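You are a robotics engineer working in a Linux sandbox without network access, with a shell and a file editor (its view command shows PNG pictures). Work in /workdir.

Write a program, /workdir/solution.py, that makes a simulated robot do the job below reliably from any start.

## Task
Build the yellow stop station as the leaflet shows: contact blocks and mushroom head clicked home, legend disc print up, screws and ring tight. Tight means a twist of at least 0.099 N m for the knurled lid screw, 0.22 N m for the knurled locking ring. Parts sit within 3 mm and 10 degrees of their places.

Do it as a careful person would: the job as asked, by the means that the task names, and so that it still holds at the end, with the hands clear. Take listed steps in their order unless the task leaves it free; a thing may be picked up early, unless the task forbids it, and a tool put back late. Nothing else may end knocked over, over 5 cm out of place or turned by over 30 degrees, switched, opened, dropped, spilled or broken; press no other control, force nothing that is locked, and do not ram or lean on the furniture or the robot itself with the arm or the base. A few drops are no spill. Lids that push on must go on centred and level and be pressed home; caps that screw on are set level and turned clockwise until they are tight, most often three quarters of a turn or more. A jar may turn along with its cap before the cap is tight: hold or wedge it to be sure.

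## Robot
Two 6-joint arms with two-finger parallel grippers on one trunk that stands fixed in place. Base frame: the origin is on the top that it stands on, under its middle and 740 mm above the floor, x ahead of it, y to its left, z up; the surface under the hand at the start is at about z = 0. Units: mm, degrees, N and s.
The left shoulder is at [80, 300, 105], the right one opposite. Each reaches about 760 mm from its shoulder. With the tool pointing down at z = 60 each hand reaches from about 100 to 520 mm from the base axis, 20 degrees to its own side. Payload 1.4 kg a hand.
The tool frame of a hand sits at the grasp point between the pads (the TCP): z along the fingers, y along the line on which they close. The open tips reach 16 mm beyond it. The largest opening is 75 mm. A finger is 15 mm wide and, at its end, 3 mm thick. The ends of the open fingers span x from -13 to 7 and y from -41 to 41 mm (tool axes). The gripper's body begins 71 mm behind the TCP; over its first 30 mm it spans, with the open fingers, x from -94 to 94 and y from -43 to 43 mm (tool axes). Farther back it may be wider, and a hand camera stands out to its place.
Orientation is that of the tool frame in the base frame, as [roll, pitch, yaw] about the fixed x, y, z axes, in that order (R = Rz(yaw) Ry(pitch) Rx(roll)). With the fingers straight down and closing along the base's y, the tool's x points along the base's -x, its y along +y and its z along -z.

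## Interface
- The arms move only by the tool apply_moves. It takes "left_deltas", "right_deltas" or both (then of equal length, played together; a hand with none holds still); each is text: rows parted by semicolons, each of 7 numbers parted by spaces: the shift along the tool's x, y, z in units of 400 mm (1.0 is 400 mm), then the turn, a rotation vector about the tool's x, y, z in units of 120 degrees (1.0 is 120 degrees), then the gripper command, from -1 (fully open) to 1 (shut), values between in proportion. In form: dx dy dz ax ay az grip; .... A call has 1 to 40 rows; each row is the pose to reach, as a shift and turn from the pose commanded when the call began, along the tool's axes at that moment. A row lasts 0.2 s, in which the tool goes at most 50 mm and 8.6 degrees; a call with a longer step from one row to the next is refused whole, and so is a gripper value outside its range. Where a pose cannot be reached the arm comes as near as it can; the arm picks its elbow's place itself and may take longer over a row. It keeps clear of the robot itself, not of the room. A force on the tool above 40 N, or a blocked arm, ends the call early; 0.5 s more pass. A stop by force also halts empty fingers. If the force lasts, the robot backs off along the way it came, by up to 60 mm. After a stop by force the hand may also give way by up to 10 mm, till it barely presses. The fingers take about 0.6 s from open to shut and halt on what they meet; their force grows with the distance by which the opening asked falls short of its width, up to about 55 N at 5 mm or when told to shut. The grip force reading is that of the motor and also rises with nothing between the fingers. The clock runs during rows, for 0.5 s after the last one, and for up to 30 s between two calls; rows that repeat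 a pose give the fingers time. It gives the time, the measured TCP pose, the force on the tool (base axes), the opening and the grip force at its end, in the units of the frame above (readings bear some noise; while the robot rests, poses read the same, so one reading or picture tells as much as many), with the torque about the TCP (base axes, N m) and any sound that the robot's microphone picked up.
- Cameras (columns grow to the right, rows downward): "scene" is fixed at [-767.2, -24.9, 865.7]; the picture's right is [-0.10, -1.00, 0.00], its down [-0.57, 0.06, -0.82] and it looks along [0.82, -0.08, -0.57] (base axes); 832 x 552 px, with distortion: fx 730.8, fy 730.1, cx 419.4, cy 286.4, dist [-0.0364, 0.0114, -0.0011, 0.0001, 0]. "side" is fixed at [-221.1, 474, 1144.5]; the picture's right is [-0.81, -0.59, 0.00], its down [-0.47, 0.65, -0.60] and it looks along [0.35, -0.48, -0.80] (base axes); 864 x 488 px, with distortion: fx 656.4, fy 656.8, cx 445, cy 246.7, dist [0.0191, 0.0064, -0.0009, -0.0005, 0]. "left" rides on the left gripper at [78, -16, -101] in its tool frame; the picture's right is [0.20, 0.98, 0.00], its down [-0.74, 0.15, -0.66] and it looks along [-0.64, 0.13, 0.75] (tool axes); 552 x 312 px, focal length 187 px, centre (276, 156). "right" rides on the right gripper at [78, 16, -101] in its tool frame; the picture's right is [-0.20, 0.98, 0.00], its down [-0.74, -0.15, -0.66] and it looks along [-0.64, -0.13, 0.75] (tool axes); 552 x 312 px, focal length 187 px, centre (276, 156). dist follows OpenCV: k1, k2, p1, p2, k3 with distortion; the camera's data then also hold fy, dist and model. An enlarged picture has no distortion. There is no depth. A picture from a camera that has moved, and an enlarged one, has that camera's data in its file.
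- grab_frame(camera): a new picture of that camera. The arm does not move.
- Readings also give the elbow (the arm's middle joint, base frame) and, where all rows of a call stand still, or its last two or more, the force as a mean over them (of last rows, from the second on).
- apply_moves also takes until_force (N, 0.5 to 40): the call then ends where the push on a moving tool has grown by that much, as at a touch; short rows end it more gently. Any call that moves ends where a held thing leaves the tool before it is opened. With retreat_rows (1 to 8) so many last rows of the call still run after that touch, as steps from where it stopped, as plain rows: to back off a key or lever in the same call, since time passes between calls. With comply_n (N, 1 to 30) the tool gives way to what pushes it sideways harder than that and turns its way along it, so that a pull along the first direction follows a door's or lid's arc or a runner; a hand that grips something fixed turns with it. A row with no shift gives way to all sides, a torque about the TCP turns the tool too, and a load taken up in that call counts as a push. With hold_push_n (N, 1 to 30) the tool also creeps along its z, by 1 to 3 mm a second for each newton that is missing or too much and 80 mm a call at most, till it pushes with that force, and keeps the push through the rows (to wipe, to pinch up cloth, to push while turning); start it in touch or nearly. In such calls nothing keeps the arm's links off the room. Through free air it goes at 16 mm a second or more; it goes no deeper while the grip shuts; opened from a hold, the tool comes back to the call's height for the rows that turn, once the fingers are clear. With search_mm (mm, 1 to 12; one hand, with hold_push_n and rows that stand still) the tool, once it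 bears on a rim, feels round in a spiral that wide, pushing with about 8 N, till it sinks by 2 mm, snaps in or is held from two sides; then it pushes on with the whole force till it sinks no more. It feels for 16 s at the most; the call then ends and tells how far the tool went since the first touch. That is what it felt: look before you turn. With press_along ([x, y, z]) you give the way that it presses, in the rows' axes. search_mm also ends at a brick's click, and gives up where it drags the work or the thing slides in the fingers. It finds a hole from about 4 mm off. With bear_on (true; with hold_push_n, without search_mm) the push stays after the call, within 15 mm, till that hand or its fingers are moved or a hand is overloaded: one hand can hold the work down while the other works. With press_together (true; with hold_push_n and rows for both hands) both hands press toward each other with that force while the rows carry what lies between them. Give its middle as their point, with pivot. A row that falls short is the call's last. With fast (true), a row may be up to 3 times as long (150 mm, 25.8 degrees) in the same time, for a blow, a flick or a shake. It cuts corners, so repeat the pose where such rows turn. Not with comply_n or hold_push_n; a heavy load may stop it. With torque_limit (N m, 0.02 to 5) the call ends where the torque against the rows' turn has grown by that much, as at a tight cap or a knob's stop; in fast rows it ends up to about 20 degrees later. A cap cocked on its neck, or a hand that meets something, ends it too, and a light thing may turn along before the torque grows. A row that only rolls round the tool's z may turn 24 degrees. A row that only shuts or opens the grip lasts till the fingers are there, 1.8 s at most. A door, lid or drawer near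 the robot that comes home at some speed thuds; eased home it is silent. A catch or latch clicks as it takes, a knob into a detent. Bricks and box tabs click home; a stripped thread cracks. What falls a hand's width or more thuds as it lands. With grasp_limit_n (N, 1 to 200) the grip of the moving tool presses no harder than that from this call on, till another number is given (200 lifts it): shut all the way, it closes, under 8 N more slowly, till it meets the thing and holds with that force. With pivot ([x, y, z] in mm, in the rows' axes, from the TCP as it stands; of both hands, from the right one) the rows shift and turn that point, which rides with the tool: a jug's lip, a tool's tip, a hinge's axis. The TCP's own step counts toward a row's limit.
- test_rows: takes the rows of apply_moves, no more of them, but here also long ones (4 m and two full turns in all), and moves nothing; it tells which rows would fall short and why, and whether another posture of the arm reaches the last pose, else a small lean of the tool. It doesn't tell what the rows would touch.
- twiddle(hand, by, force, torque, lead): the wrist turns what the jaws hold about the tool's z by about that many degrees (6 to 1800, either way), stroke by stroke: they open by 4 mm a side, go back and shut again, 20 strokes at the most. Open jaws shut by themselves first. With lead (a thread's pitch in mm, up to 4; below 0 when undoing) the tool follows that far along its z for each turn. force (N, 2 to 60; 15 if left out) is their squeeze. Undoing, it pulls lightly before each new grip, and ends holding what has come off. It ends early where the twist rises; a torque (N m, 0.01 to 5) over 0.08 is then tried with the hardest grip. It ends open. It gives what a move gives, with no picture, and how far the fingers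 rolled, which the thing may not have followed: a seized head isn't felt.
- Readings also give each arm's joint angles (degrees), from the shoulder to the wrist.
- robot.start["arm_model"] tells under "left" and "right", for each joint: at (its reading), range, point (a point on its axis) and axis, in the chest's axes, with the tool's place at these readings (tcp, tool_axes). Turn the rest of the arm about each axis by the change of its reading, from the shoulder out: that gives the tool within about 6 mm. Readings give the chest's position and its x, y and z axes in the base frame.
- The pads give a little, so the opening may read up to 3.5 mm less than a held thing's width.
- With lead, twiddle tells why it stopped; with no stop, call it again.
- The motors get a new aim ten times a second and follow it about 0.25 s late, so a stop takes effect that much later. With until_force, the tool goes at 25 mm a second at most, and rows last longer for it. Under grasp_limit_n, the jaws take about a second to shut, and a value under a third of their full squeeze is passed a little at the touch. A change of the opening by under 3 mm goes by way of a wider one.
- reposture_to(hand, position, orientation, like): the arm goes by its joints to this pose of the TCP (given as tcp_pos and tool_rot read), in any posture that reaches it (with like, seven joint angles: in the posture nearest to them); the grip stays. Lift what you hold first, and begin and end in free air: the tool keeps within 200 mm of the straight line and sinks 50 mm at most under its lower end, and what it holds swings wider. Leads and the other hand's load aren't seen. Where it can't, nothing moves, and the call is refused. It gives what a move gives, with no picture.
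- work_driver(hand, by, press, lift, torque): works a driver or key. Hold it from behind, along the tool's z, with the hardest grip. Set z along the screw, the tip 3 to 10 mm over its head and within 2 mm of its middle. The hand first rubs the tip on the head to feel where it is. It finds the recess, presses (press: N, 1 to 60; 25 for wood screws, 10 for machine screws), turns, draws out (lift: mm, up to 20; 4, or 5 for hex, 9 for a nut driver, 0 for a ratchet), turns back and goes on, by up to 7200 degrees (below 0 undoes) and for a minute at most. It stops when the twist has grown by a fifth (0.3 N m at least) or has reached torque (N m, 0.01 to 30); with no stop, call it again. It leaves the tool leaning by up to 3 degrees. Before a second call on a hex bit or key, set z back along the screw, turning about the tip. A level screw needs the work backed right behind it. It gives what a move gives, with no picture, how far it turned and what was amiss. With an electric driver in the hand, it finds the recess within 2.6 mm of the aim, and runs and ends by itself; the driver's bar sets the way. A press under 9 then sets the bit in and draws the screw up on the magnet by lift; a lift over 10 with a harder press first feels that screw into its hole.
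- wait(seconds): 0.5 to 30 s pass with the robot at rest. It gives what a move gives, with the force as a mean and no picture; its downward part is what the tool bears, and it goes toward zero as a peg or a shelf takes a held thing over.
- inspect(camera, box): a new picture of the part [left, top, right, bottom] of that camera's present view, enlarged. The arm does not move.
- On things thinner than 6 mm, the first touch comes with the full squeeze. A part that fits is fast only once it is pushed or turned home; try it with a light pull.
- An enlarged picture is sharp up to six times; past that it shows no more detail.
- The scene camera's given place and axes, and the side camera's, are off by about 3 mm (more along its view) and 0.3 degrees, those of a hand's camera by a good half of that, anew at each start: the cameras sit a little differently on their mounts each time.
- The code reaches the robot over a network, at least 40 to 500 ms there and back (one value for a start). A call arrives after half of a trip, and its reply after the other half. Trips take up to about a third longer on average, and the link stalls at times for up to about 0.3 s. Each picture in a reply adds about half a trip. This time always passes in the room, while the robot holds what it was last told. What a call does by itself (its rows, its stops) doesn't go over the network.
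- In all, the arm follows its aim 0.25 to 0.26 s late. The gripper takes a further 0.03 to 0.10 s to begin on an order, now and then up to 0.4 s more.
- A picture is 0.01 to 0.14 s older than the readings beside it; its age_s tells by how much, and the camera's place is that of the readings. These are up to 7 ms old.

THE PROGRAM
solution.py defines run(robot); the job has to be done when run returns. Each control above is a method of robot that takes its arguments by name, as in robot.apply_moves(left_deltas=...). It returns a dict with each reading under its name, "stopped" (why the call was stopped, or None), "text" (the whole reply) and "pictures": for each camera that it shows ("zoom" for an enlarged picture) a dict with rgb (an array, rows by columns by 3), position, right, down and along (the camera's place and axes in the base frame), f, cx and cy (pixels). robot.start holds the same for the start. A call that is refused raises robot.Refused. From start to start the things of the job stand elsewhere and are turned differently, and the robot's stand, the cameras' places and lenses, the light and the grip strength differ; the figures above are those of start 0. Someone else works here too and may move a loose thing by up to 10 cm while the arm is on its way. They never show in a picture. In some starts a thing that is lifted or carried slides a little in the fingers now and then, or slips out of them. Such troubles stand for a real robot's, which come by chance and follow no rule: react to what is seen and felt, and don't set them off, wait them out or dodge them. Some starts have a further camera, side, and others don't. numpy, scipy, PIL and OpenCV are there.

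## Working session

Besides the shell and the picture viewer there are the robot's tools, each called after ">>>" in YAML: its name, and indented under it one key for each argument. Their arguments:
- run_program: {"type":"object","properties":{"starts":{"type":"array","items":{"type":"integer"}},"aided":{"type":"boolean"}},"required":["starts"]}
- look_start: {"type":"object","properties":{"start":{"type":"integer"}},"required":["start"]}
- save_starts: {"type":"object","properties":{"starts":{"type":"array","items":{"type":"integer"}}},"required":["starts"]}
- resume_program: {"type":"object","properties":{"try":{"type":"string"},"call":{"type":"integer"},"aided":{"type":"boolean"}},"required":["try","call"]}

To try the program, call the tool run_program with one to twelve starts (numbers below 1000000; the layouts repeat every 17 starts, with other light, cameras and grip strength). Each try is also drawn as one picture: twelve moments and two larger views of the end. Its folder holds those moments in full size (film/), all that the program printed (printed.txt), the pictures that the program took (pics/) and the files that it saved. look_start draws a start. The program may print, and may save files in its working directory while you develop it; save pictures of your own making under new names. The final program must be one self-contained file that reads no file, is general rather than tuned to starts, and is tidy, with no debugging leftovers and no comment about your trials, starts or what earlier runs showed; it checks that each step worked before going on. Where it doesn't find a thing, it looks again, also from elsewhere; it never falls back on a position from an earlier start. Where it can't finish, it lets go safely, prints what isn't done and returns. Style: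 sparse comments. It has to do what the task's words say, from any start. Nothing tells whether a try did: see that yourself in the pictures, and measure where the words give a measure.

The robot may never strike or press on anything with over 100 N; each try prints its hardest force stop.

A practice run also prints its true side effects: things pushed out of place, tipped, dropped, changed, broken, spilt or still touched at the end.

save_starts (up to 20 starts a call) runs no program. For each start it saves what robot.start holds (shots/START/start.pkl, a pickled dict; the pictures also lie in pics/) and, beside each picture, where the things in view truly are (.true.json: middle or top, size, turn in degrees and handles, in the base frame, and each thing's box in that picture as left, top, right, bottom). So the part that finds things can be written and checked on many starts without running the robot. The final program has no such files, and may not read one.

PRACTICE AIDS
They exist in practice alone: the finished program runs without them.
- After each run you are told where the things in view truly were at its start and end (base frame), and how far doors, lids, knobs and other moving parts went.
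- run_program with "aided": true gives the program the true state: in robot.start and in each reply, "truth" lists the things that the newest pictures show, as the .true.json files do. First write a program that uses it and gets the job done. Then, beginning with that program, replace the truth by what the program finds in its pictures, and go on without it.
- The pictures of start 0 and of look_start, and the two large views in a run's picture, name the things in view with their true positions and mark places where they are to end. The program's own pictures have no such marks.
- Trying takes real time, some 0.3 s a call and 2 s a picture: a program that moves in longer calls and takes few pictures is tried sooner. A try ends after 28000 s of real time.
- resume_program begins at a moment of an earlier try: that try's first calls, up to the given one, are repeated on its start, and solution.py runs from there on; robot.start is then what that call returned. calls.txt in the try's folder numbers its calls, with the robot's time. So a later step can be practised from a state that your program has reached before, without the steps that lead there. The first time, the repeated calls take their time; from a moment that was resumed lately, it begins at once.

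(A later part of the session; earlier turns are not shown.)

View /tmp/a.png

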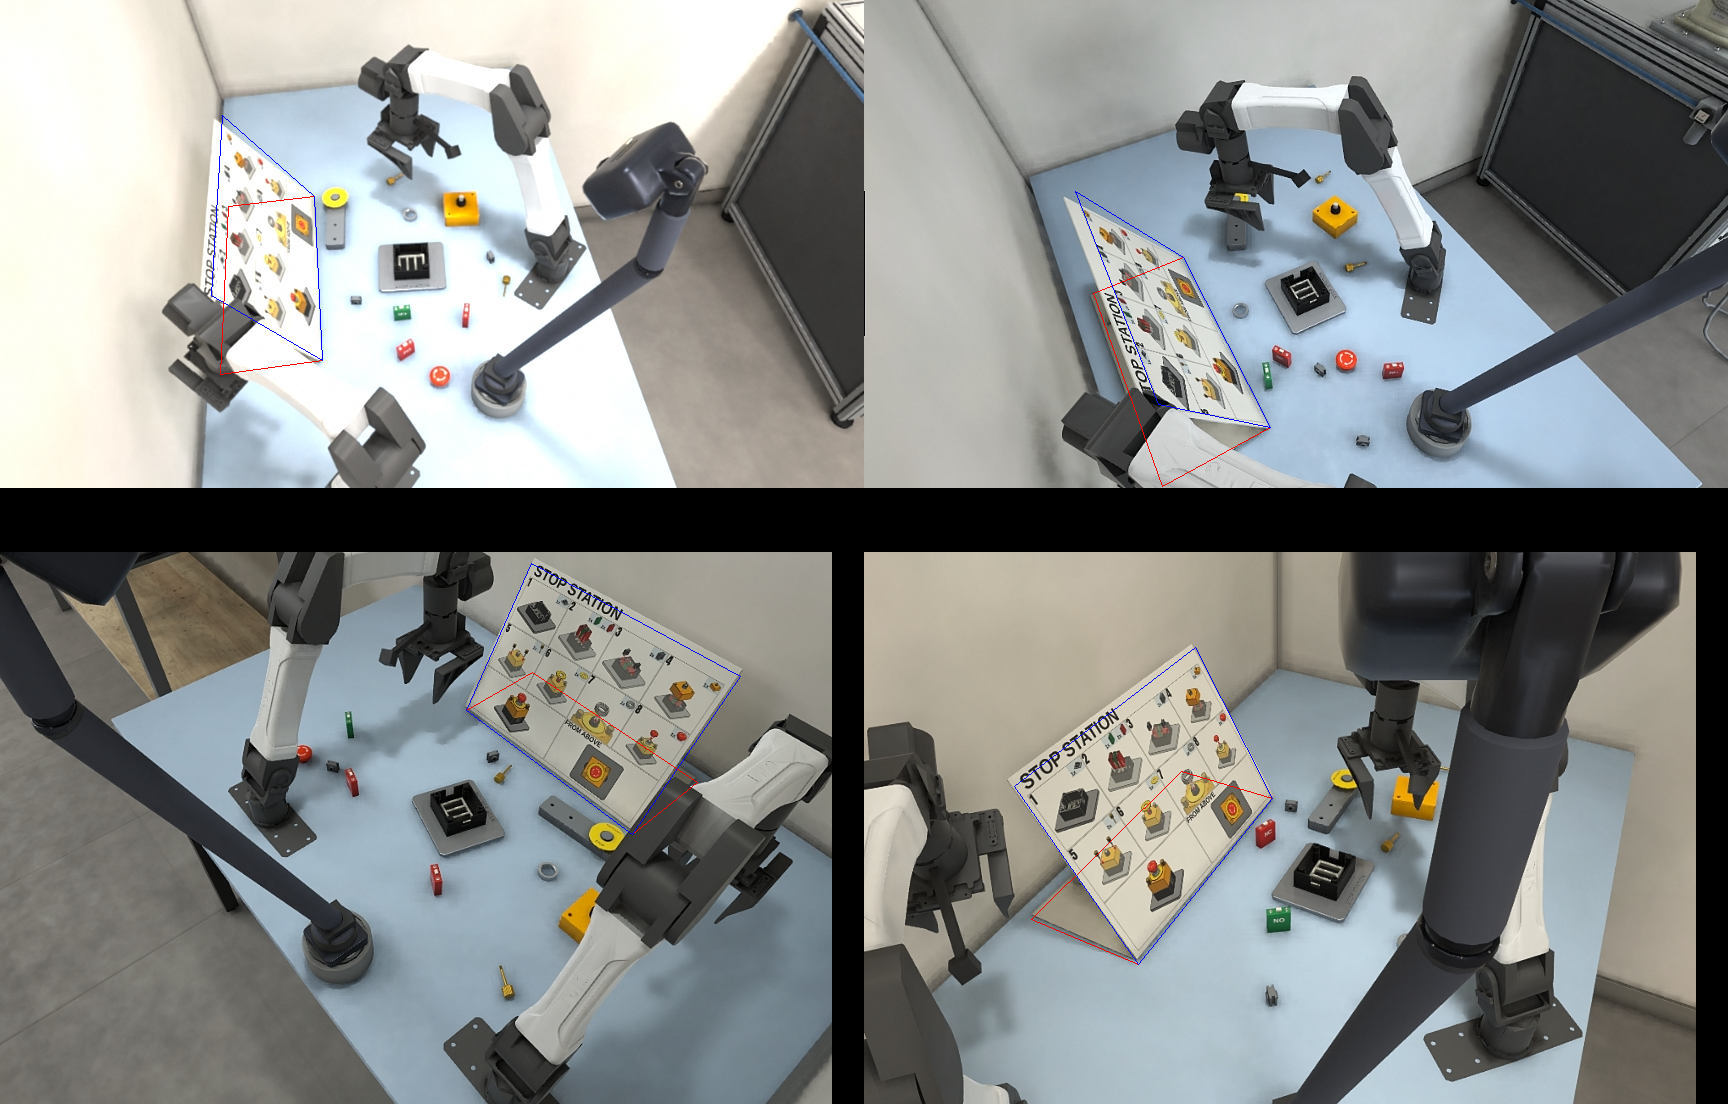

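```bash
cd /workdir; ls; wc -l src/*.py dev/*.py; cat build.py; cat dev/env.sh; nproc; free -g
```

```text
build.py
dev
mont.py
pics
runs
shots
show.py
solution.py
src
start0
  105 src/a_geometry.py
  143 src/b_shapes.py
  162 src/c_vision.py
  118 src/d_world.py
  136 src/e_arm.py
   25 src/z_debug.py
   15 dev/an1.py
   12 dev/an2.py
   36 dev/an3.py
   18 dev/an4.py
   38 dev/an5.py
   26 dev/an6.py
   11 dev/an7.py
   69 dev/cal.py
   62 dev/cal2.py
   32 dev/cal3.py
   31 dev/cal4.py
  135 dev/eng.py
   37 dev/kin.py
   37 dev/mv.py
   59 dev/shapes.py
   10 dev/vlog.py
   33 dev/x1.py
 1350 total
import sys,glob,re
final='final' in sys.argv
files=sorted(glob.glob('/workdir/src/[a-y]_*.py'))
extra=[a for a in sys.argv[1:] if a.endswith('.py')]
text='\n\n'.join(open(f).read().rstrip('\n')+'\n' for f in files+([] if final else ['/workdir/src/z_debug.py'])+extra)
if final: text=''.join(l for l in text.splitlines(True) if not l.rstrip().endswith('#dbg'))
open('/workdir/dev/sol.py' if 'lib' in sys.argv else '/workdir/solution.py','w').write(text)
if 'lib' not in sys.argv and not final and not extra: open('/workdir/dev/sol.py','w').write(text)
compile(text,'solution','exec');print(len(text.splitlines()),'lines')
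export OMP_NUM_THREADS=1 OPENBLAS_NUM_THREADS=1 MALLOC_MMAP_THRESHOLD_=400000000 MALLOC_TRIM_THRESHOLD_=800000000 PYTHONPATH=$PYTHONPATH:/workdir/dev:/workdir
2
               total        used        free      shared  buff/cache   available
Mem:               3           0           3           0           0           3
Swap:              0           0           0
```

```bash
cd /workdir; cat src/a_geometry.py src/b_shapes.py
```

```text
"""Assembles the stop station: contact blocks, grommets, lid, screws, legend disc, ring and mushroom head.

Parts are located by fitting their outlines to pictures. Every fit also refines one Kalman filter that holds the
parts' poses together with the errors of the arms and cameras. Units are mm, degrees and N.
"""
import functools
import itertools

import cv2
import numpy as np
from scipy.spatial import ConvexHull
from scipy.spatial.transform import Rotation

# ---------------------------------------------------------------------------------------------- geometry

inv, norm = np.linalg.inv, np.linalg.norm


def turn(axis, degrees):
    a, i = np.radians(degrees), "xyz".index(axis)
    j, k = (i + 1) % 3, (i + 2) % 3
    M = np.zeros(np.shape(a) + (4, 4))
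    M[..., i, i] = M[..., 3, 3] = 1
    M[..., j, j] = M[..., k, k] = np.cos(a)
    M[..., k, j], M[..., j, k] = np.sin(a), -np.sin(a)
    return M


def shift(x=0.0, y=0.0, z=0.0):
    M = np.tile(np.eye(4), np.broadcast(x, y, z).shape + (1, 1))
    M[..., 0, 3], M[..., 1, 3], M[..., 2, 3] = x, y, z
    return M


def frame(axes, origin):
    return np.r_[np.c_[axes, origin], [[0, 0, 0, 1]]]


def twist(x):
    return frame(Rotation.from_rotvec(x[3:], degrees=True).as_matrix(), x[:3])


def untwist(M):
    return np.r_[M[:3, 3], Rotation.from_matrix(M[:3, :3]).as_rotvec(degrees=True)]


def adjoint(M):
    A = np.kron(np.eye(2), M[:3, :3])
    A[:3, 3:] = np.radians(np.cross(M[:3, 3], M[:3, :3].T).T)
    return A


def move(M, points):
    return np.asarray(points) @ np.swapaxes(M[..., :3, :3], -1, -2) + M[..., None, :3, 3]


def blend(a, b, share):
    return a @ twist(share * untwist(inv(a) @ b))


def spread(pose, across, up, tilt, yaw):
    """Covariance, in a pose's own axes, of errors that are given about the vertical."""
    R = np.kron(np.eye(2), pose[:3, :3])
    return R.T @ np.diag(np.square([across, across, up, tilt, tilt, yaw])) @ R


SHOULDER = {"left": np.array([60.0, 300, 105]), "right": np.array([60.0, -300, 105])}
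LOWEST, HIGHEST = np.array([-148.0, -88, 2, -88, 2, -118]), np.array([148.0, 118, 175, 88, 178, 118])
JOINT_AXES = np.array([[0, 0, 1], [0, 1, 0], [0, 1, 0], [0, 1, 0], [0, 0, -1], [1, 0, 0]])
FLANGE = turn("y", 90) @ shift(44, 0, 166.2)


def links(side, q):
    """The frames of the six joints and of the tool."""
    q = np.moveaxis(q, -1, 0)
    steps = [shift(*SHOULDER[side]) @ turn("z", q[0]), shift(20) @ turn("y", q[1]),
             shift(z=264) @ turn("y", q[2] - 90), shift(245, 0, 60) @ turn("y", q[3]),
             shift(74) @ turn("z", 90 - q[4]), turn("x", q[5]), FLANGE]
    return np.stack(list(itertools.accumulate(steps, np.matmul)), -3)


def forward(side, q):
    return links(side, q)[..., 6, :, :]


def inverse(side, pose):
    """Joint angles for tool poses; nan where they are out of reach."""
    wrist = pose @ inv(FLANGE)
    x, y, z = np.moveaxis(wrist[..., :3, 3] - SHOULDER[side], -1, 0)
    swing = np.degrees(np.arctan2(y, x))
    L = turn("z", -swing) @ wrist
    aside = np.degrees(np.arcsin(np.clip(L[..., 1, 0], -1, 1)))
    pitch = (np.degrees(np.arctan2(-L[..., 2, 0], L[..., 0, 0])) + 90) % 360 - 90
    roll = np.degrees(np.arctan2(-L[..., 1, 2], L[..., 1, 1]))
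    out, up = np.hypot(x, y) - 20 - 74 * np.cos(np.radians(pitch)), z + 74 * np.sin(np.radians(pitch))
    span, fore = np.hypot(out, up), np.hypot(245, 60)
    with np.errstate(invalid="ignore"):
        shoulder = np.degrees(np.arctan2(out, up) - np.arccos((span**2 + 264**2 - fore**2) / (2 * span * 264)))
        elbow = 180 - np.degrees(np.arccos((264**2 + fore**2 - span**2) / (2 * 264 * fore)) - np.arctan2(60, 245))
    return np.stack([swing, shoulder, elbow, pitch + 90 - shoulder - elbow, 90 - aside, roll], -1)


def jacobian(side, q, pose):
    """How a frame carried by the tool shifts and turns, in its own axes, per degree of each joint."""
    return np.stack([adjoint(inv(pose) @ F)[:, 3:] @ a for F, a in zip(links(side, q), JOINT_AXES)], 1)
# ---------------------------------------------------------------------------------------------- shapes

COLOURS = dict(table=(120, 138, 155), black=(20, 20, 20), white=(165, 160, 150), steel=(125, 121, 118),
               red=(160, 28, 28), green=(20, 95, 50), yellow=(200, 135, 2), brass=(130, 90, 15), rubber=(66, 66, 67),
               finger=(45, 45, 45), grey=(95, 95, 98), hole=(25, 18, 8), shade=(70, 68, 64), unknown=(0, 0, 0))
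MATERIAL = {name: i for i, name in enumerate(COLOURS)}


class Solid:
    """The convex hull of some points. weight and crease tell how far its outline and its folds can be trusted."""

    def __init__(self, points, material, weight=1.0, crease=0.0):
        self.points = np.array(points, float).reshape(-1, 3)
        self.material, self.weight, self.crease = material, weight, crease
        hull = ConvexHull(self.points)
        planes, face = np.unique(hull.equations.round(5) + 0.0, axis=0, return_inverse=True)
        self.normals, self.offsets, face = planes[:, :3], -planes[:, 3], face.ravel()
        edges = np.concatenate([np.c_[hull.simplices[:, k - 1], hull.simplices[:, k - 2], face,
                                      face[hull.neighbors[:, k]]] for k in range(3)])
        self.edges = edges[edges[:, 2] < edges[:, 3]]

    def moved(self, pose, weight=1.0):
        return Solid(move(pose, self.points), self.material, self.weight * weight, self.crease)


def outline_at(z, x0, x1, y0, y1, cut=0.0):
    corners = itertools.product(((x0, 1), (x1, -1)), ((y0, 1), (y1, -1)))
    return [p for (x, i), (y, j) in corners for p in ((x + i * cut, y, z), (x, y + j * cut, z))]


def box(x0, x1, y0, y1, z0, z1, material, cut=0.0, **trust):
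    return Solid([outline_at(z, x0, x1, y0, y1, cut) for z in (z0, z1)], material, **trust)


def lathe(profile, material, at=np.eye(4), sides=24, **trust):
    a, grow = np.arange(sides) * 2 * np.pi / sides, 1 + (np.pi / sides)**2 / 3
    rings = [np.c_[grow * r * np.cos(a), grow * r * np.sin(a), np.full(sides, z)] for r, z in profile]
    return Solid(move(at, rings), material, **trust)


def cylinder(radius, z0, z1, material, at=np.eye(4), sides=24, **trust):
    return lathe([(radius, z0), (radius, z1)], material, at, sides, **trust)


class Model:
    def __init__(self, solids):
        self.solids = solids
        first = np.cumsum([(0, 0)] + [(len(s.points), len(s.normals)) for s in solids], 0)
        self.points = np.concatenate([s.points for s in solids])
        self.normals = np.concatenate([s.normals for s in solids])
        self.offsets = np.concatenate([s.offsets for s in solids])
        self.edges = np.concatenate([s.edges + k.repeat(2) for s, k in zip(solids, first)])
        self.owner = np.repeat(np.arange(len(solids)), [len(s.edges) for s in solids])
        self.centres = np.array([s.points.mean(0) for s in solids])
        self.radii = np.array([norm(s.points - c, axis=1).max() for s, c in zip(solids, self.centres)])
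        self.material = np.array([MATERIAL[s.material] for s in solids])
        self.weight, self.crease = np.array([(s.weight, s.crease) for s in solids]).T
        self.sharp = np.repeat(self.weight > 0, [len(s.points) for s in solids])
        self.middle = (self.points[self.sharp].min(0) + self.points[self.sharp].max(0)) / 2

    def cast(self, pose, rays):
        """Depth, solid and face normal that each camera ray meets first."""
        eye, ways = inv(pose)[:3, 3], rays @ pose[:3, :3]
        depth, solid, normal = np.full(len(rays), np.inf), np.full(len(rays), -1), np.zeros((len(rays), 3))
        centres = self.centres - eye
        near = (centres**2).sum(1) - (ways @ centres.T)**2 / (ways**2).sum(1)[:, None] < self.radii**2
        for i in np.flatnonzero(near.any(0)):
            s, k = self.solids[i], np.flatnonzero(near[:, i])
            slope = ways[k] @ s.normals.T
            t = (s.offsets - s.normals @ eye) / np.where(slope == 0, 1e-12, slope)
            entries = np.where(slope < 0, t, -np.inf)
            entry = entries.max(1)
            hit = (entry > 0) & (entry < np.where(slope >= 0, t, np.inf).min(1)) & (entry < depth[k] - 1e-4)
            depth[k[hit]], solid[k[hit]], normal[k[hit]] = entry[hit], i, s.normals[entries.argmax(1)[hit]]
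        return depth, solid, normal


def base_solids():
    solids = [box(-70, 70, -60, 60, 0, 8, "steel", 6, weight=0), box(-36, 36, -35, 35, 8, 11.2, "black", weight=0)]
    ribs = [((-26.3, 26.3, 17.2, 20.25), (-27.2, 27.2, 18.5, 21.15)),
            ((23.15, 26.3, -20.25, 20.25), (24.45, 27.2, -21.15, 21.15)),
            ((6.15, 10.85, -19.2, 19.2), (7.45, 9.55, -18.2, 18.2))]
    for foot, top in ribs:
        solids += [box(*foot, 11.2, 16.8, "shade", weight=0.3),
                   Solid([outline_at(16.8, *foot), outline_at(18, *top)], "white")]
    solids += [box(-37, 37, 33.2, 36, 8, 40, "black"), box(34.2, 37, -8.3, 8.3, 8, 22, "black")]
    for s in (1, -1):
        solids += [box(34.2, 37, s * 8.3, s * 33.2, 8, 40, "black"),
                   lathe([(5.25, 11), (5.25, 44.3), (4.2, 45.3)], "black", shift(28, s * 27), 12)]
    return solids + [s.moved(turn("z", 180)) for s in solids[2:]]


def block_solids(colour):
    body = [outline_at(z, -5.82 + b, 5.82 - b, -16.82 + b, 16.82 - b) for z, b in ((0, 0), (38.7, 0), (39.8, 1.1))]
    return [Solid(body, colour), box(-2.6, 2.6, -4, 4, 39.8, 43.2, "white")] + [
        cylinder(2.9, 39.8, 40.2, "steel", shift(y=y), 12) for y in (11.5, -11.5)]


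def grommet_solids():
    boss = shift(z=9.6) @ turn("y", 90)
    half = [box(1.9, 4.9, -10.5, 10.5, 0, 18.8, "rubber", crease=0.4),
            lathe([(6, 4.9), (6, 6.75), (5.2, 7.55)], "rubber", boss, 16), cylinder(2.8, 6.5, 7.56, "black", boss, 12)]
    return [box(-1.9, 1.9, -7.7, 7.7, 1.9, 18.8, "rubber", crease=0.4)] + half + [s.moved(turn("z", 180)) for s in half]


def lid_solids():
    return [box(-37, 37, -35.95, 35.95, 0, 33.95, "yellow", 1.85),
            lathe([(10.3, 33.95), (10.3, 47.3), (9.3, 48.3)], "black"),
            lathe([(5, 48.3), (5, 58.5), (4, 59.5)], "white", sides=16)] + [
        cylinder(2.1, 33, 33.96, "hole", shift(s * 28, s * 27), 12, weight=0.5) for s in (1, -1)]


def screw_solids():
    return [cylinder(7.7, 0, 13.65, "brass"), cylinder(1.7, -33.55, 0, "brass", sides=12)]


def disc_solids():
    return [cylinder(28.3, 0, 2, "yellow", sides=40), cylinder(11.1, 1, 2.01, "unknown", sides=32, weight=0.5)]


def ring_solids():
    return [cylinder(15.65, 0, 9.9, "table", sides=32, crease=0.3), cylinder(15.65, 9.9, 9.95, "steel", sides=32),
            cylinder(10.9, 9, 9.96, "table", sides=32, weight=0.6)]


def head_solids():
    return [lathe([(18.7, 10.2), (19.1, 11.2), (19.1, 17.7), (15, 21.5)], "red", sides=32),
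            cylinder(11.2, 0, 10.2, "red")]


def holder_solids():
    return [box(-80, 80, -20, 20, 0, 18, "grey", 4, crease=0.5)] + [
        cylinder(2.6, 17, 18.01, "black", shift(x), 12) for x in (-65, -25)]


@functools.lru_cache(8)
def finger_model(gap):
    sections = [[(6, 0, 12.3), (6.1, 2.75, 12.3), (-6.1, 1.5, 12.3), (-6.1, 0, 12.3)],
                [(6, 0.65, -13.6), (5.95, 7.4, -13.6), (-28, 3.6, -13.6), (-28, 0.6, -13.6)],
                [(6, 3.7, -55), (6.5, 24.2, -55), (-73, 11, -55), (-73, 5, -55)]]
    sections = np.array(sections) + [0, gap / 2, 0]
    fingers = [Solid(sections[k:k + 2] * [1, s, 1], "finger") for k in (0, 1) for s in (1, -1)]
    return Model(fingers + [box(-94, 10, -62, 62, -95, -55, "finger", weight=0)])
```

```bash
cd /workdir; cat src/c_vision.py src/d_world.py
```

```text
# ---------------------------------------------------------------------------------------------- outline fitting


def features(rgb):
    """Log brightness and two colour opponents, which shadows leave nearly unchanged."""
    r, g, b = np.moveaxis(np.asarray(rgb, np.float32), -1, 0)
    total = r + g + b + 60
    return np.stack([np.log(0.3 * r + 0.59 * g + 0.11 * b + 15), 4 * (r - g) / total, 2 * (r + g - 2 * b) / total], -1)


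def expected_contrasts():
    f = features(list(COLOURS.values()))
    steps = f[:, None] - f[None]
    steps[..., 0] = np.sign(steps[..., 0]) * np.maximum(abs(steps[..., 0]) - 0.3, 0)
    return steps


CONTRAST = expected_contrasts()


def picture_pose(picture):
    axes = Rotation.from_matrix(np.c_[picture["right"], picture["down"], picture["along"]]).as_matrix()
    return frame(axes, picture["position"])


class View:
    def __init__(self, picture):
        self.rgb, self.focal = picture["rgb"], picture["f"]
        self.centre, self.size = np.array([picture["cx"], picture["cy"]]) - 0.5, np.array(self.rgb.shape[1::-1])
        self.features = cv2.GaussianBlur(features(self.rgb), (0, 0), 0.7)

    def project(self, points):
        return points[..., :2] / np.maximum(points[..., 2:], 1) * self.focal + self.centre

    def rays(self, pixels):
        return np.c_[(pixels - self.centre) / self.focal, np.ones(len(pixels))]

    def sample(self, pixels):
        u, v = np.moveaxis(pixels.astype(np.float32), -1, 0)
        return cv2.remap(self.features, u, v, cv2.INTER_LINEAR, borderMode=cv2.BORDER_REPLICATE)


class Outline:
    """Points on the edges of a model that a view should show, each with the contrast to expect there."""

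    def __init__(self, view, model, pose, others, behind, spacing=4.0):
        self.view, edges, owner = view, model.edges, model.owner
        facing = model.normals @ inv(pose)[:3, 3] > model.offsets
        a, b = facing[edges[:, 2]], facing[edges[:, 3]]
        sharp = (model.normals[edges[:, 2]] * model.normals[edges[:, 3]]).sum(1) < 0.6
        corners = move(pose, model.points)
        e = np.flatnonzero(((a != b) | (a & b & sharp & (model.crease[owner] > 0))) & (model.weight[owner] > 0)
                           & (corners[edges[:, :2], 2].min(1) > 20))
        along = view.project(corners[edges[e, 1]]) - view.project(corners[edges[e, 0]])
        length = np.minimum(norm(along, axis=1), 2000) + 1e-9
        marks = np.arange(spacing / 2, length.sum(), spacing)
        k = np.searchsorted(np.cumsum(length), marks)
        rest, e = ((np.cumsum(length)[k] - marks) / length[k])[:, None], e[k]
        points, solid = model.points[edges[e, 0]] * rest + model.points[edges[e, 1]] * (1 - rest), owner[e]
        pixels, normals = view.project(move(pose, points)), along[k, ::-1] * [1, -1] / norm(along[k], axis=1)[:, None]
        normals *= np.sign(((pixels - view.project(move(pose, model.centres))[solid]) * normals).sum(1))[:, None]

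        rays = view.rays(np.r_[pixels - 1.2 * normals, pixels + 1.2 * normals])
        depth, hit, face = model.cast(pose, rays)
        material = np.where(hit < 0, MATERIAL[behind], model.material[hit])
        for other, other_pose in others:
            other_depth, other_hit, _ = other.cast(other_pose, rays)
            nearer = other_depth < depth
            depth[nearer], hit[nearer], material[nearer] = other_depth[nearer], -1, other.material[other_hit[nearer]]
        material[material == MATERIAL["table"]] = MATERIAL[behind]
        (inner, outer), depth, face = material.reshape(2, -1), np.minimum(depth, 1e6).reshape(2, -1), np.split(face, 2)
        shown = (hit[:len(e)] == solid) & (depth[1] > move(pose, points)[:, 2] - 2.5)
        shown &= ((pixels > 3) & (pixels < view.size - 4)).all(1)
        folded = ((face[0] * face[1]).sum(1) < 0.6) | (abs(depth[0] - depth[1]) > 2.5)
        free = (inner == outer) | (inner == MATERIAL["unknown"]) | (outer == MATERIAL["unknown"])
        contrast = CONTRAST[outer, inner]
        size = norm(contrast, axis=1)
        weight = model.weight[solid] * np.where(inner == outer, model.crease[solid] * folded,
                                                np.where(free, 0.6, np.minimum(size / 0.4, 1)))
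        k = shown & (weight > 0.05)
        self.points, self.normals, self.weight, self.free = points[k], normals[k], weight[k], free[k]
        self.contrast = contrast[k] / (size[k, None] + 1e-9)
        self.level = np.where(self.free, 0.03, np.clip(0.05 * size[k], 0.022, 0.07))

    def pixels(self, pose):
        return self.view.project(move(pose, self.points))

    def response(self, gradient):
        signed = np.maximum((gradient * self.contrast[:, None]).sum(2), 0)
        return np.where(self.free[:, None], norm(gradient, axis=2), signed) / self.level[:, None]

    def best_slide(self, pose, reach):
        """The pose slid across the picture, by up to reach pixels, to where the edges match best."""
        step = max(2.0, reach / 18)
        grid = np.arange(-np.ceil(reach / step), np.ceil(reach / step) + 1) * step
        slides = np.stack(np.meshgrid(grid, grid), -1).reshape(-1, 2)
        at, out = self.pixels(pose)[:, None] + slides, 0.75 * step * self.normals[:, None]
        r = self.response((self.view.sample(at + out) - self.view.sample(at - out)) / 3)
        score = self.weight @ (r * r / (1 + r * r)) * (1 - 0.15 * (slides**2).sum(1) / reach**2)
        return shift(*slides[score.argmax()] * move(pose, self.points)[:, 2].mean() / self.view.focal) @ pose

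    def find_edges(self, pose, reach):
        pixels, steps = self.pixels(pose), np.arange(-reach - 1.0, reach + 2)
        profile = self.view.sample(pixels[:, None] + steps[:, None] * self.normals[:, None])
        r = self.response((profile[:, 2:] - profile[:, :-2]) / 2)
        a, b, c = r[:, :-2], r[:, 1:-1], r[:, 2:]
        peaks = np.where((b > a) & (b >= c) & (b > 0.4), b, 0)
        k = np.argsort(-peaks, 1)[:, :4]
        a, b, c, height = (np.take_along_axis(x, k, 1) for x in (a, b, c, peaks))
        fine = np.clip((a - c) / (2 * np.minimum(a - 2 * b + c, -1e-6)), -0.5, 0.5)
        self.found = (pixels * self.normals).sum(1)[:, None] + steps[2:-2][k] + fine
        self.strength = height**2 / (1 + height**2) * np.sqrt(height / (height[:, :1] + 1e-9))

    def misses(self, pose):
        return self.found - (self.pixels(pose) * self.normals).sum(1)[:, None]

    def pull(self, pose, sigma):
        """Information matrix and vector of the found edges, for a twist of the model in its own axes."""
        miss, X = self.misses(pose), move(pose, self.points)
        share = self.strength * np.exp(-0.5 * (miss / sigma)**2)
        total = share.sum(1)
        weight = self.weight * total / (total + 0.15) / (4 * sigma**2)
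        slide = np.c_[self.normals, -(self.normals * X[:, :2]).sum(1) / X[:, 2]] * (self.view.focal / X[:, 2:])
        J = np.c_[slide @ pose[:3, :3], np.radians(np.cross(self.points, slide @ pose[:3, :3]))]
        return J.T @ (J * weight[:, None]), J.T @ (weight * (share * miss).sum(1) / (total + 1e-12))

    def support(self, pose):
        matched = (self.strength * np.exp(-0.5 * (self.misses(pose) / 1.5)**4)).max(1)
        return float(matched @ self.weight / self.weight.sum())


class Fit:
    """A model's pose in a view, from a guess and its covariance. support is the share of its outline found."""

    def __init__(self, view, model, guess, covariance, others=(), behind="table", start=None):
        self.guess, self.pose = guess, guess if start is None else start
        self.support = self.length = self.surprise = 0.0
        self.covariance, precision = covariance, inv(covariance)
        middle = guess @ shift(*model.middle)
        ray, scale = middle[:3, 3] @ guess[:3, :3], view.focal / max(middle[2, 3], 20)
        bias = np.diag(np.square([0.1, 0.1, 0.1, 0.3, 0.3, 0.3]))
        bias[:3, :3] += np.outer(ray, ray) * 0.004**2
        across = np.eye(2, 3) @ (np.eye(3) - np.outer(middle[:3, 3], [0, 0, 1]) / middle[2, 3]) @ guess[:3, :3]
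        across = across @ adjoint(shift(*-model.middle))[:3]
        reach = 3 * scale * np.sqrt(np.linalg.eigvalsh(across @ covariance @ across.T)[-1])
        for sigma in ([None] if reach > 5 and start is None else []) + [4, 2.5, 1.5, 0.8]:
            self.outline = Outline(view, model, self.pose, others, behind, 4.0 if sigma else 6.0)
            if len(self.outline.points) < 8:
                return
            if sigma is None:
                self.pose = self.outline.best_slide(self.pose, reach)
                continue
            self.outline.find_edges(self.pose, int(2.5 * sigma + 2))
            for _ in range(4):
                H, g = self.outline.pull(self.pose, sigma)
                temper = inv(np.eye(6) + H @ bias)
                self.covariance = inv(temper @ H + precision)
                back = untwist(inv(self.pose) @ guess)
                self.pose = self.pose @ twist(self.covariance @ (temper @ g + precision @ back))
        self.support, self.length = self.outline.support(self.pose), 4 * self.outline.weight.sum() / scale
        error = untwist(inv(guess) @ self.pose)
        self.surprise = np.sqrt(error @ precision @ error)
# ---------------------------------------------------------------------------------------------- the estimate


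class Trouble(Exception):
    """A step did not go as planned and may be tried again."""


class Belief:
    """One Gaussian over all unknown offsets and twists."""

    def __init__(self):
        self.mean, self.covariance = np.zeros(0), np.zeros((0, 0))

    def add(self, sigmas):
        index = len(self.mean) + np.arange(len(sigmas))
        self.mean, self.covariance = np.pad(self.mean, (0, len(sigmas))), np.pad(self.covariance, (0, len(sigmas)))
        self.covariance[index, index] = np.square(sigmas)
        return index

    def fade(self, index, keep, covariance):
        self.mean[index] *= keep
        self.covariance[index] *= keep
        self.covariance[:, index] *= keep
        self.covariance[np.ix_(index, index)] += (1 - keep**2) * covariance

    def matrix(self, terms):
        J = np.zeros((6, len(self.mean)))
        for index, block in terms:
            J[:, index] += block
        return J

    def predict(self, terms):
        J = self.matrix(terms)
        return J @ self.covariance @ J.T + 1e-4 * np.eye(6)

    def update(self, terms, fit):
        before = self.predict(terms)
        gain = self.covariance @ self.matrix(terms).T @ inv(before)
        self.mean += gain @ untwist(inv(fit.guess) @ fit.pose)
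        self.covariance -= gain @ (before - fit.covariance) @ gain.T
        self.covariance = (self.covariance + self.covariance.T) / 2


class Thing:
    def __init__(self, belief, kind):
        self.belief, self.kind, self.model, self.boxes = belief, kind, kind.model, kind.boxes
        self.index, self.anchor, self.hand = belief.add(np.zeros(6)), None, None

    def put(self, pose, covariance, hand=None):
        self.anchor, self.hand = pose, hand
        self.belief.fade(self.index, 0, covariance)

    def loosen(self, covariance):
        self.belief.covariance[np.ix_(self.index, self.index)] += covariance

    @property
    def local(self):
        """The pose in the hand that holds it, else in the base frame."""
        self.anchor = self.anchor @ twist(self.belief.mean[self.index])
        self.belief.mean[self.index] = 0
        return self.anchor

    @property
    def pose(self):
        return self.hand.pose @ self.local if self.hand else self.local


class Camera:
    """A fixed camera. Its true pose is the given one times a small unknown twist."""

    def __init__(self, world, name, sigmas=(3, 3, 8, 0.3, 0.3, 0.3)):
        self.world, self.belief, self.name = world, world.belief, name
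        picture = world.robot.start["pictures"][name]
        self.given, self.whole, self.mount = picture_pose(picture), View(picture), self.belief.add(sigmas)

    @property
    def eye(self):
        return self.given @ twist(self.belief.mean[self.mount])

    def terms(self, pose, hand=None):
        """How the unknowns act on where a thing at this pose appears."""
        return [(self.mount, -adjoint(inv(pose) @ self.eye))]

    def shoot(self, low, high, most=6.0):
        """A picture enlarged on a box of pixels."""
        size = self.whole.size
        span = size * np.clip(((high - low) / size).max(), 1 / most, 1)
        corner = np.clip((low + high - span) / 2, 0, size - span)
        reply = self.world.robot.inspect(camera=self.name, box=[int(round(v)) for v in (*corner, *(corner + span))])
        self.given = picture_pose(reply["pictures"]["zoom"])
        return View(reply["pictures"]["zoom"])

    def shoot_at(self, points, border):
        X = move(inv(self.eye), points)
        pixels, border = self.whole.project(X), border * self.whole.focal / max(X[:, 2].mean(), 50) + 4
        return self.shoot(np.maximum(pixels.min(0) - border, 0), np.minimum(pixels.max(0) + border, self.whole.size))

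    def around(self, thing):
        return [(t.model, inv(self.eye) @ t.pose) for t in self.world.known() if t is not thing]

    def fit(self, view, thing, behind="table"):
        terms = self.terms(thing.pose, thing.hand) + [(thing.index, np.eye(6))]
        fit = Fit(view, thing.model, inv(self.eye) @ thing.pose, self.belief.predict(terms), self.around(thing), behind)
        fit.terms = terms
        return fit

    def measure(self, view, thing, least=0.55, behind="table"):
        """Fits the thing in the view and, if it is there, updates the belief."""
        fit = self.fit(view, thing, behind)
        good = fit.support > least and fit.surprise < 6
        debug_fit(self, view, thing, fit, good)  #dbg
        if good:
            self.belief.update(fit.terms, fit)
        return good

    def look(self, *things, border=8.0, **options):
        view = self.shoot_at(np.concatenate([move(t.pose, t.model.points[t.model.sharp]) for t in things]), border)
        return [self.measure(view, thing, **options) for thing in things]
```

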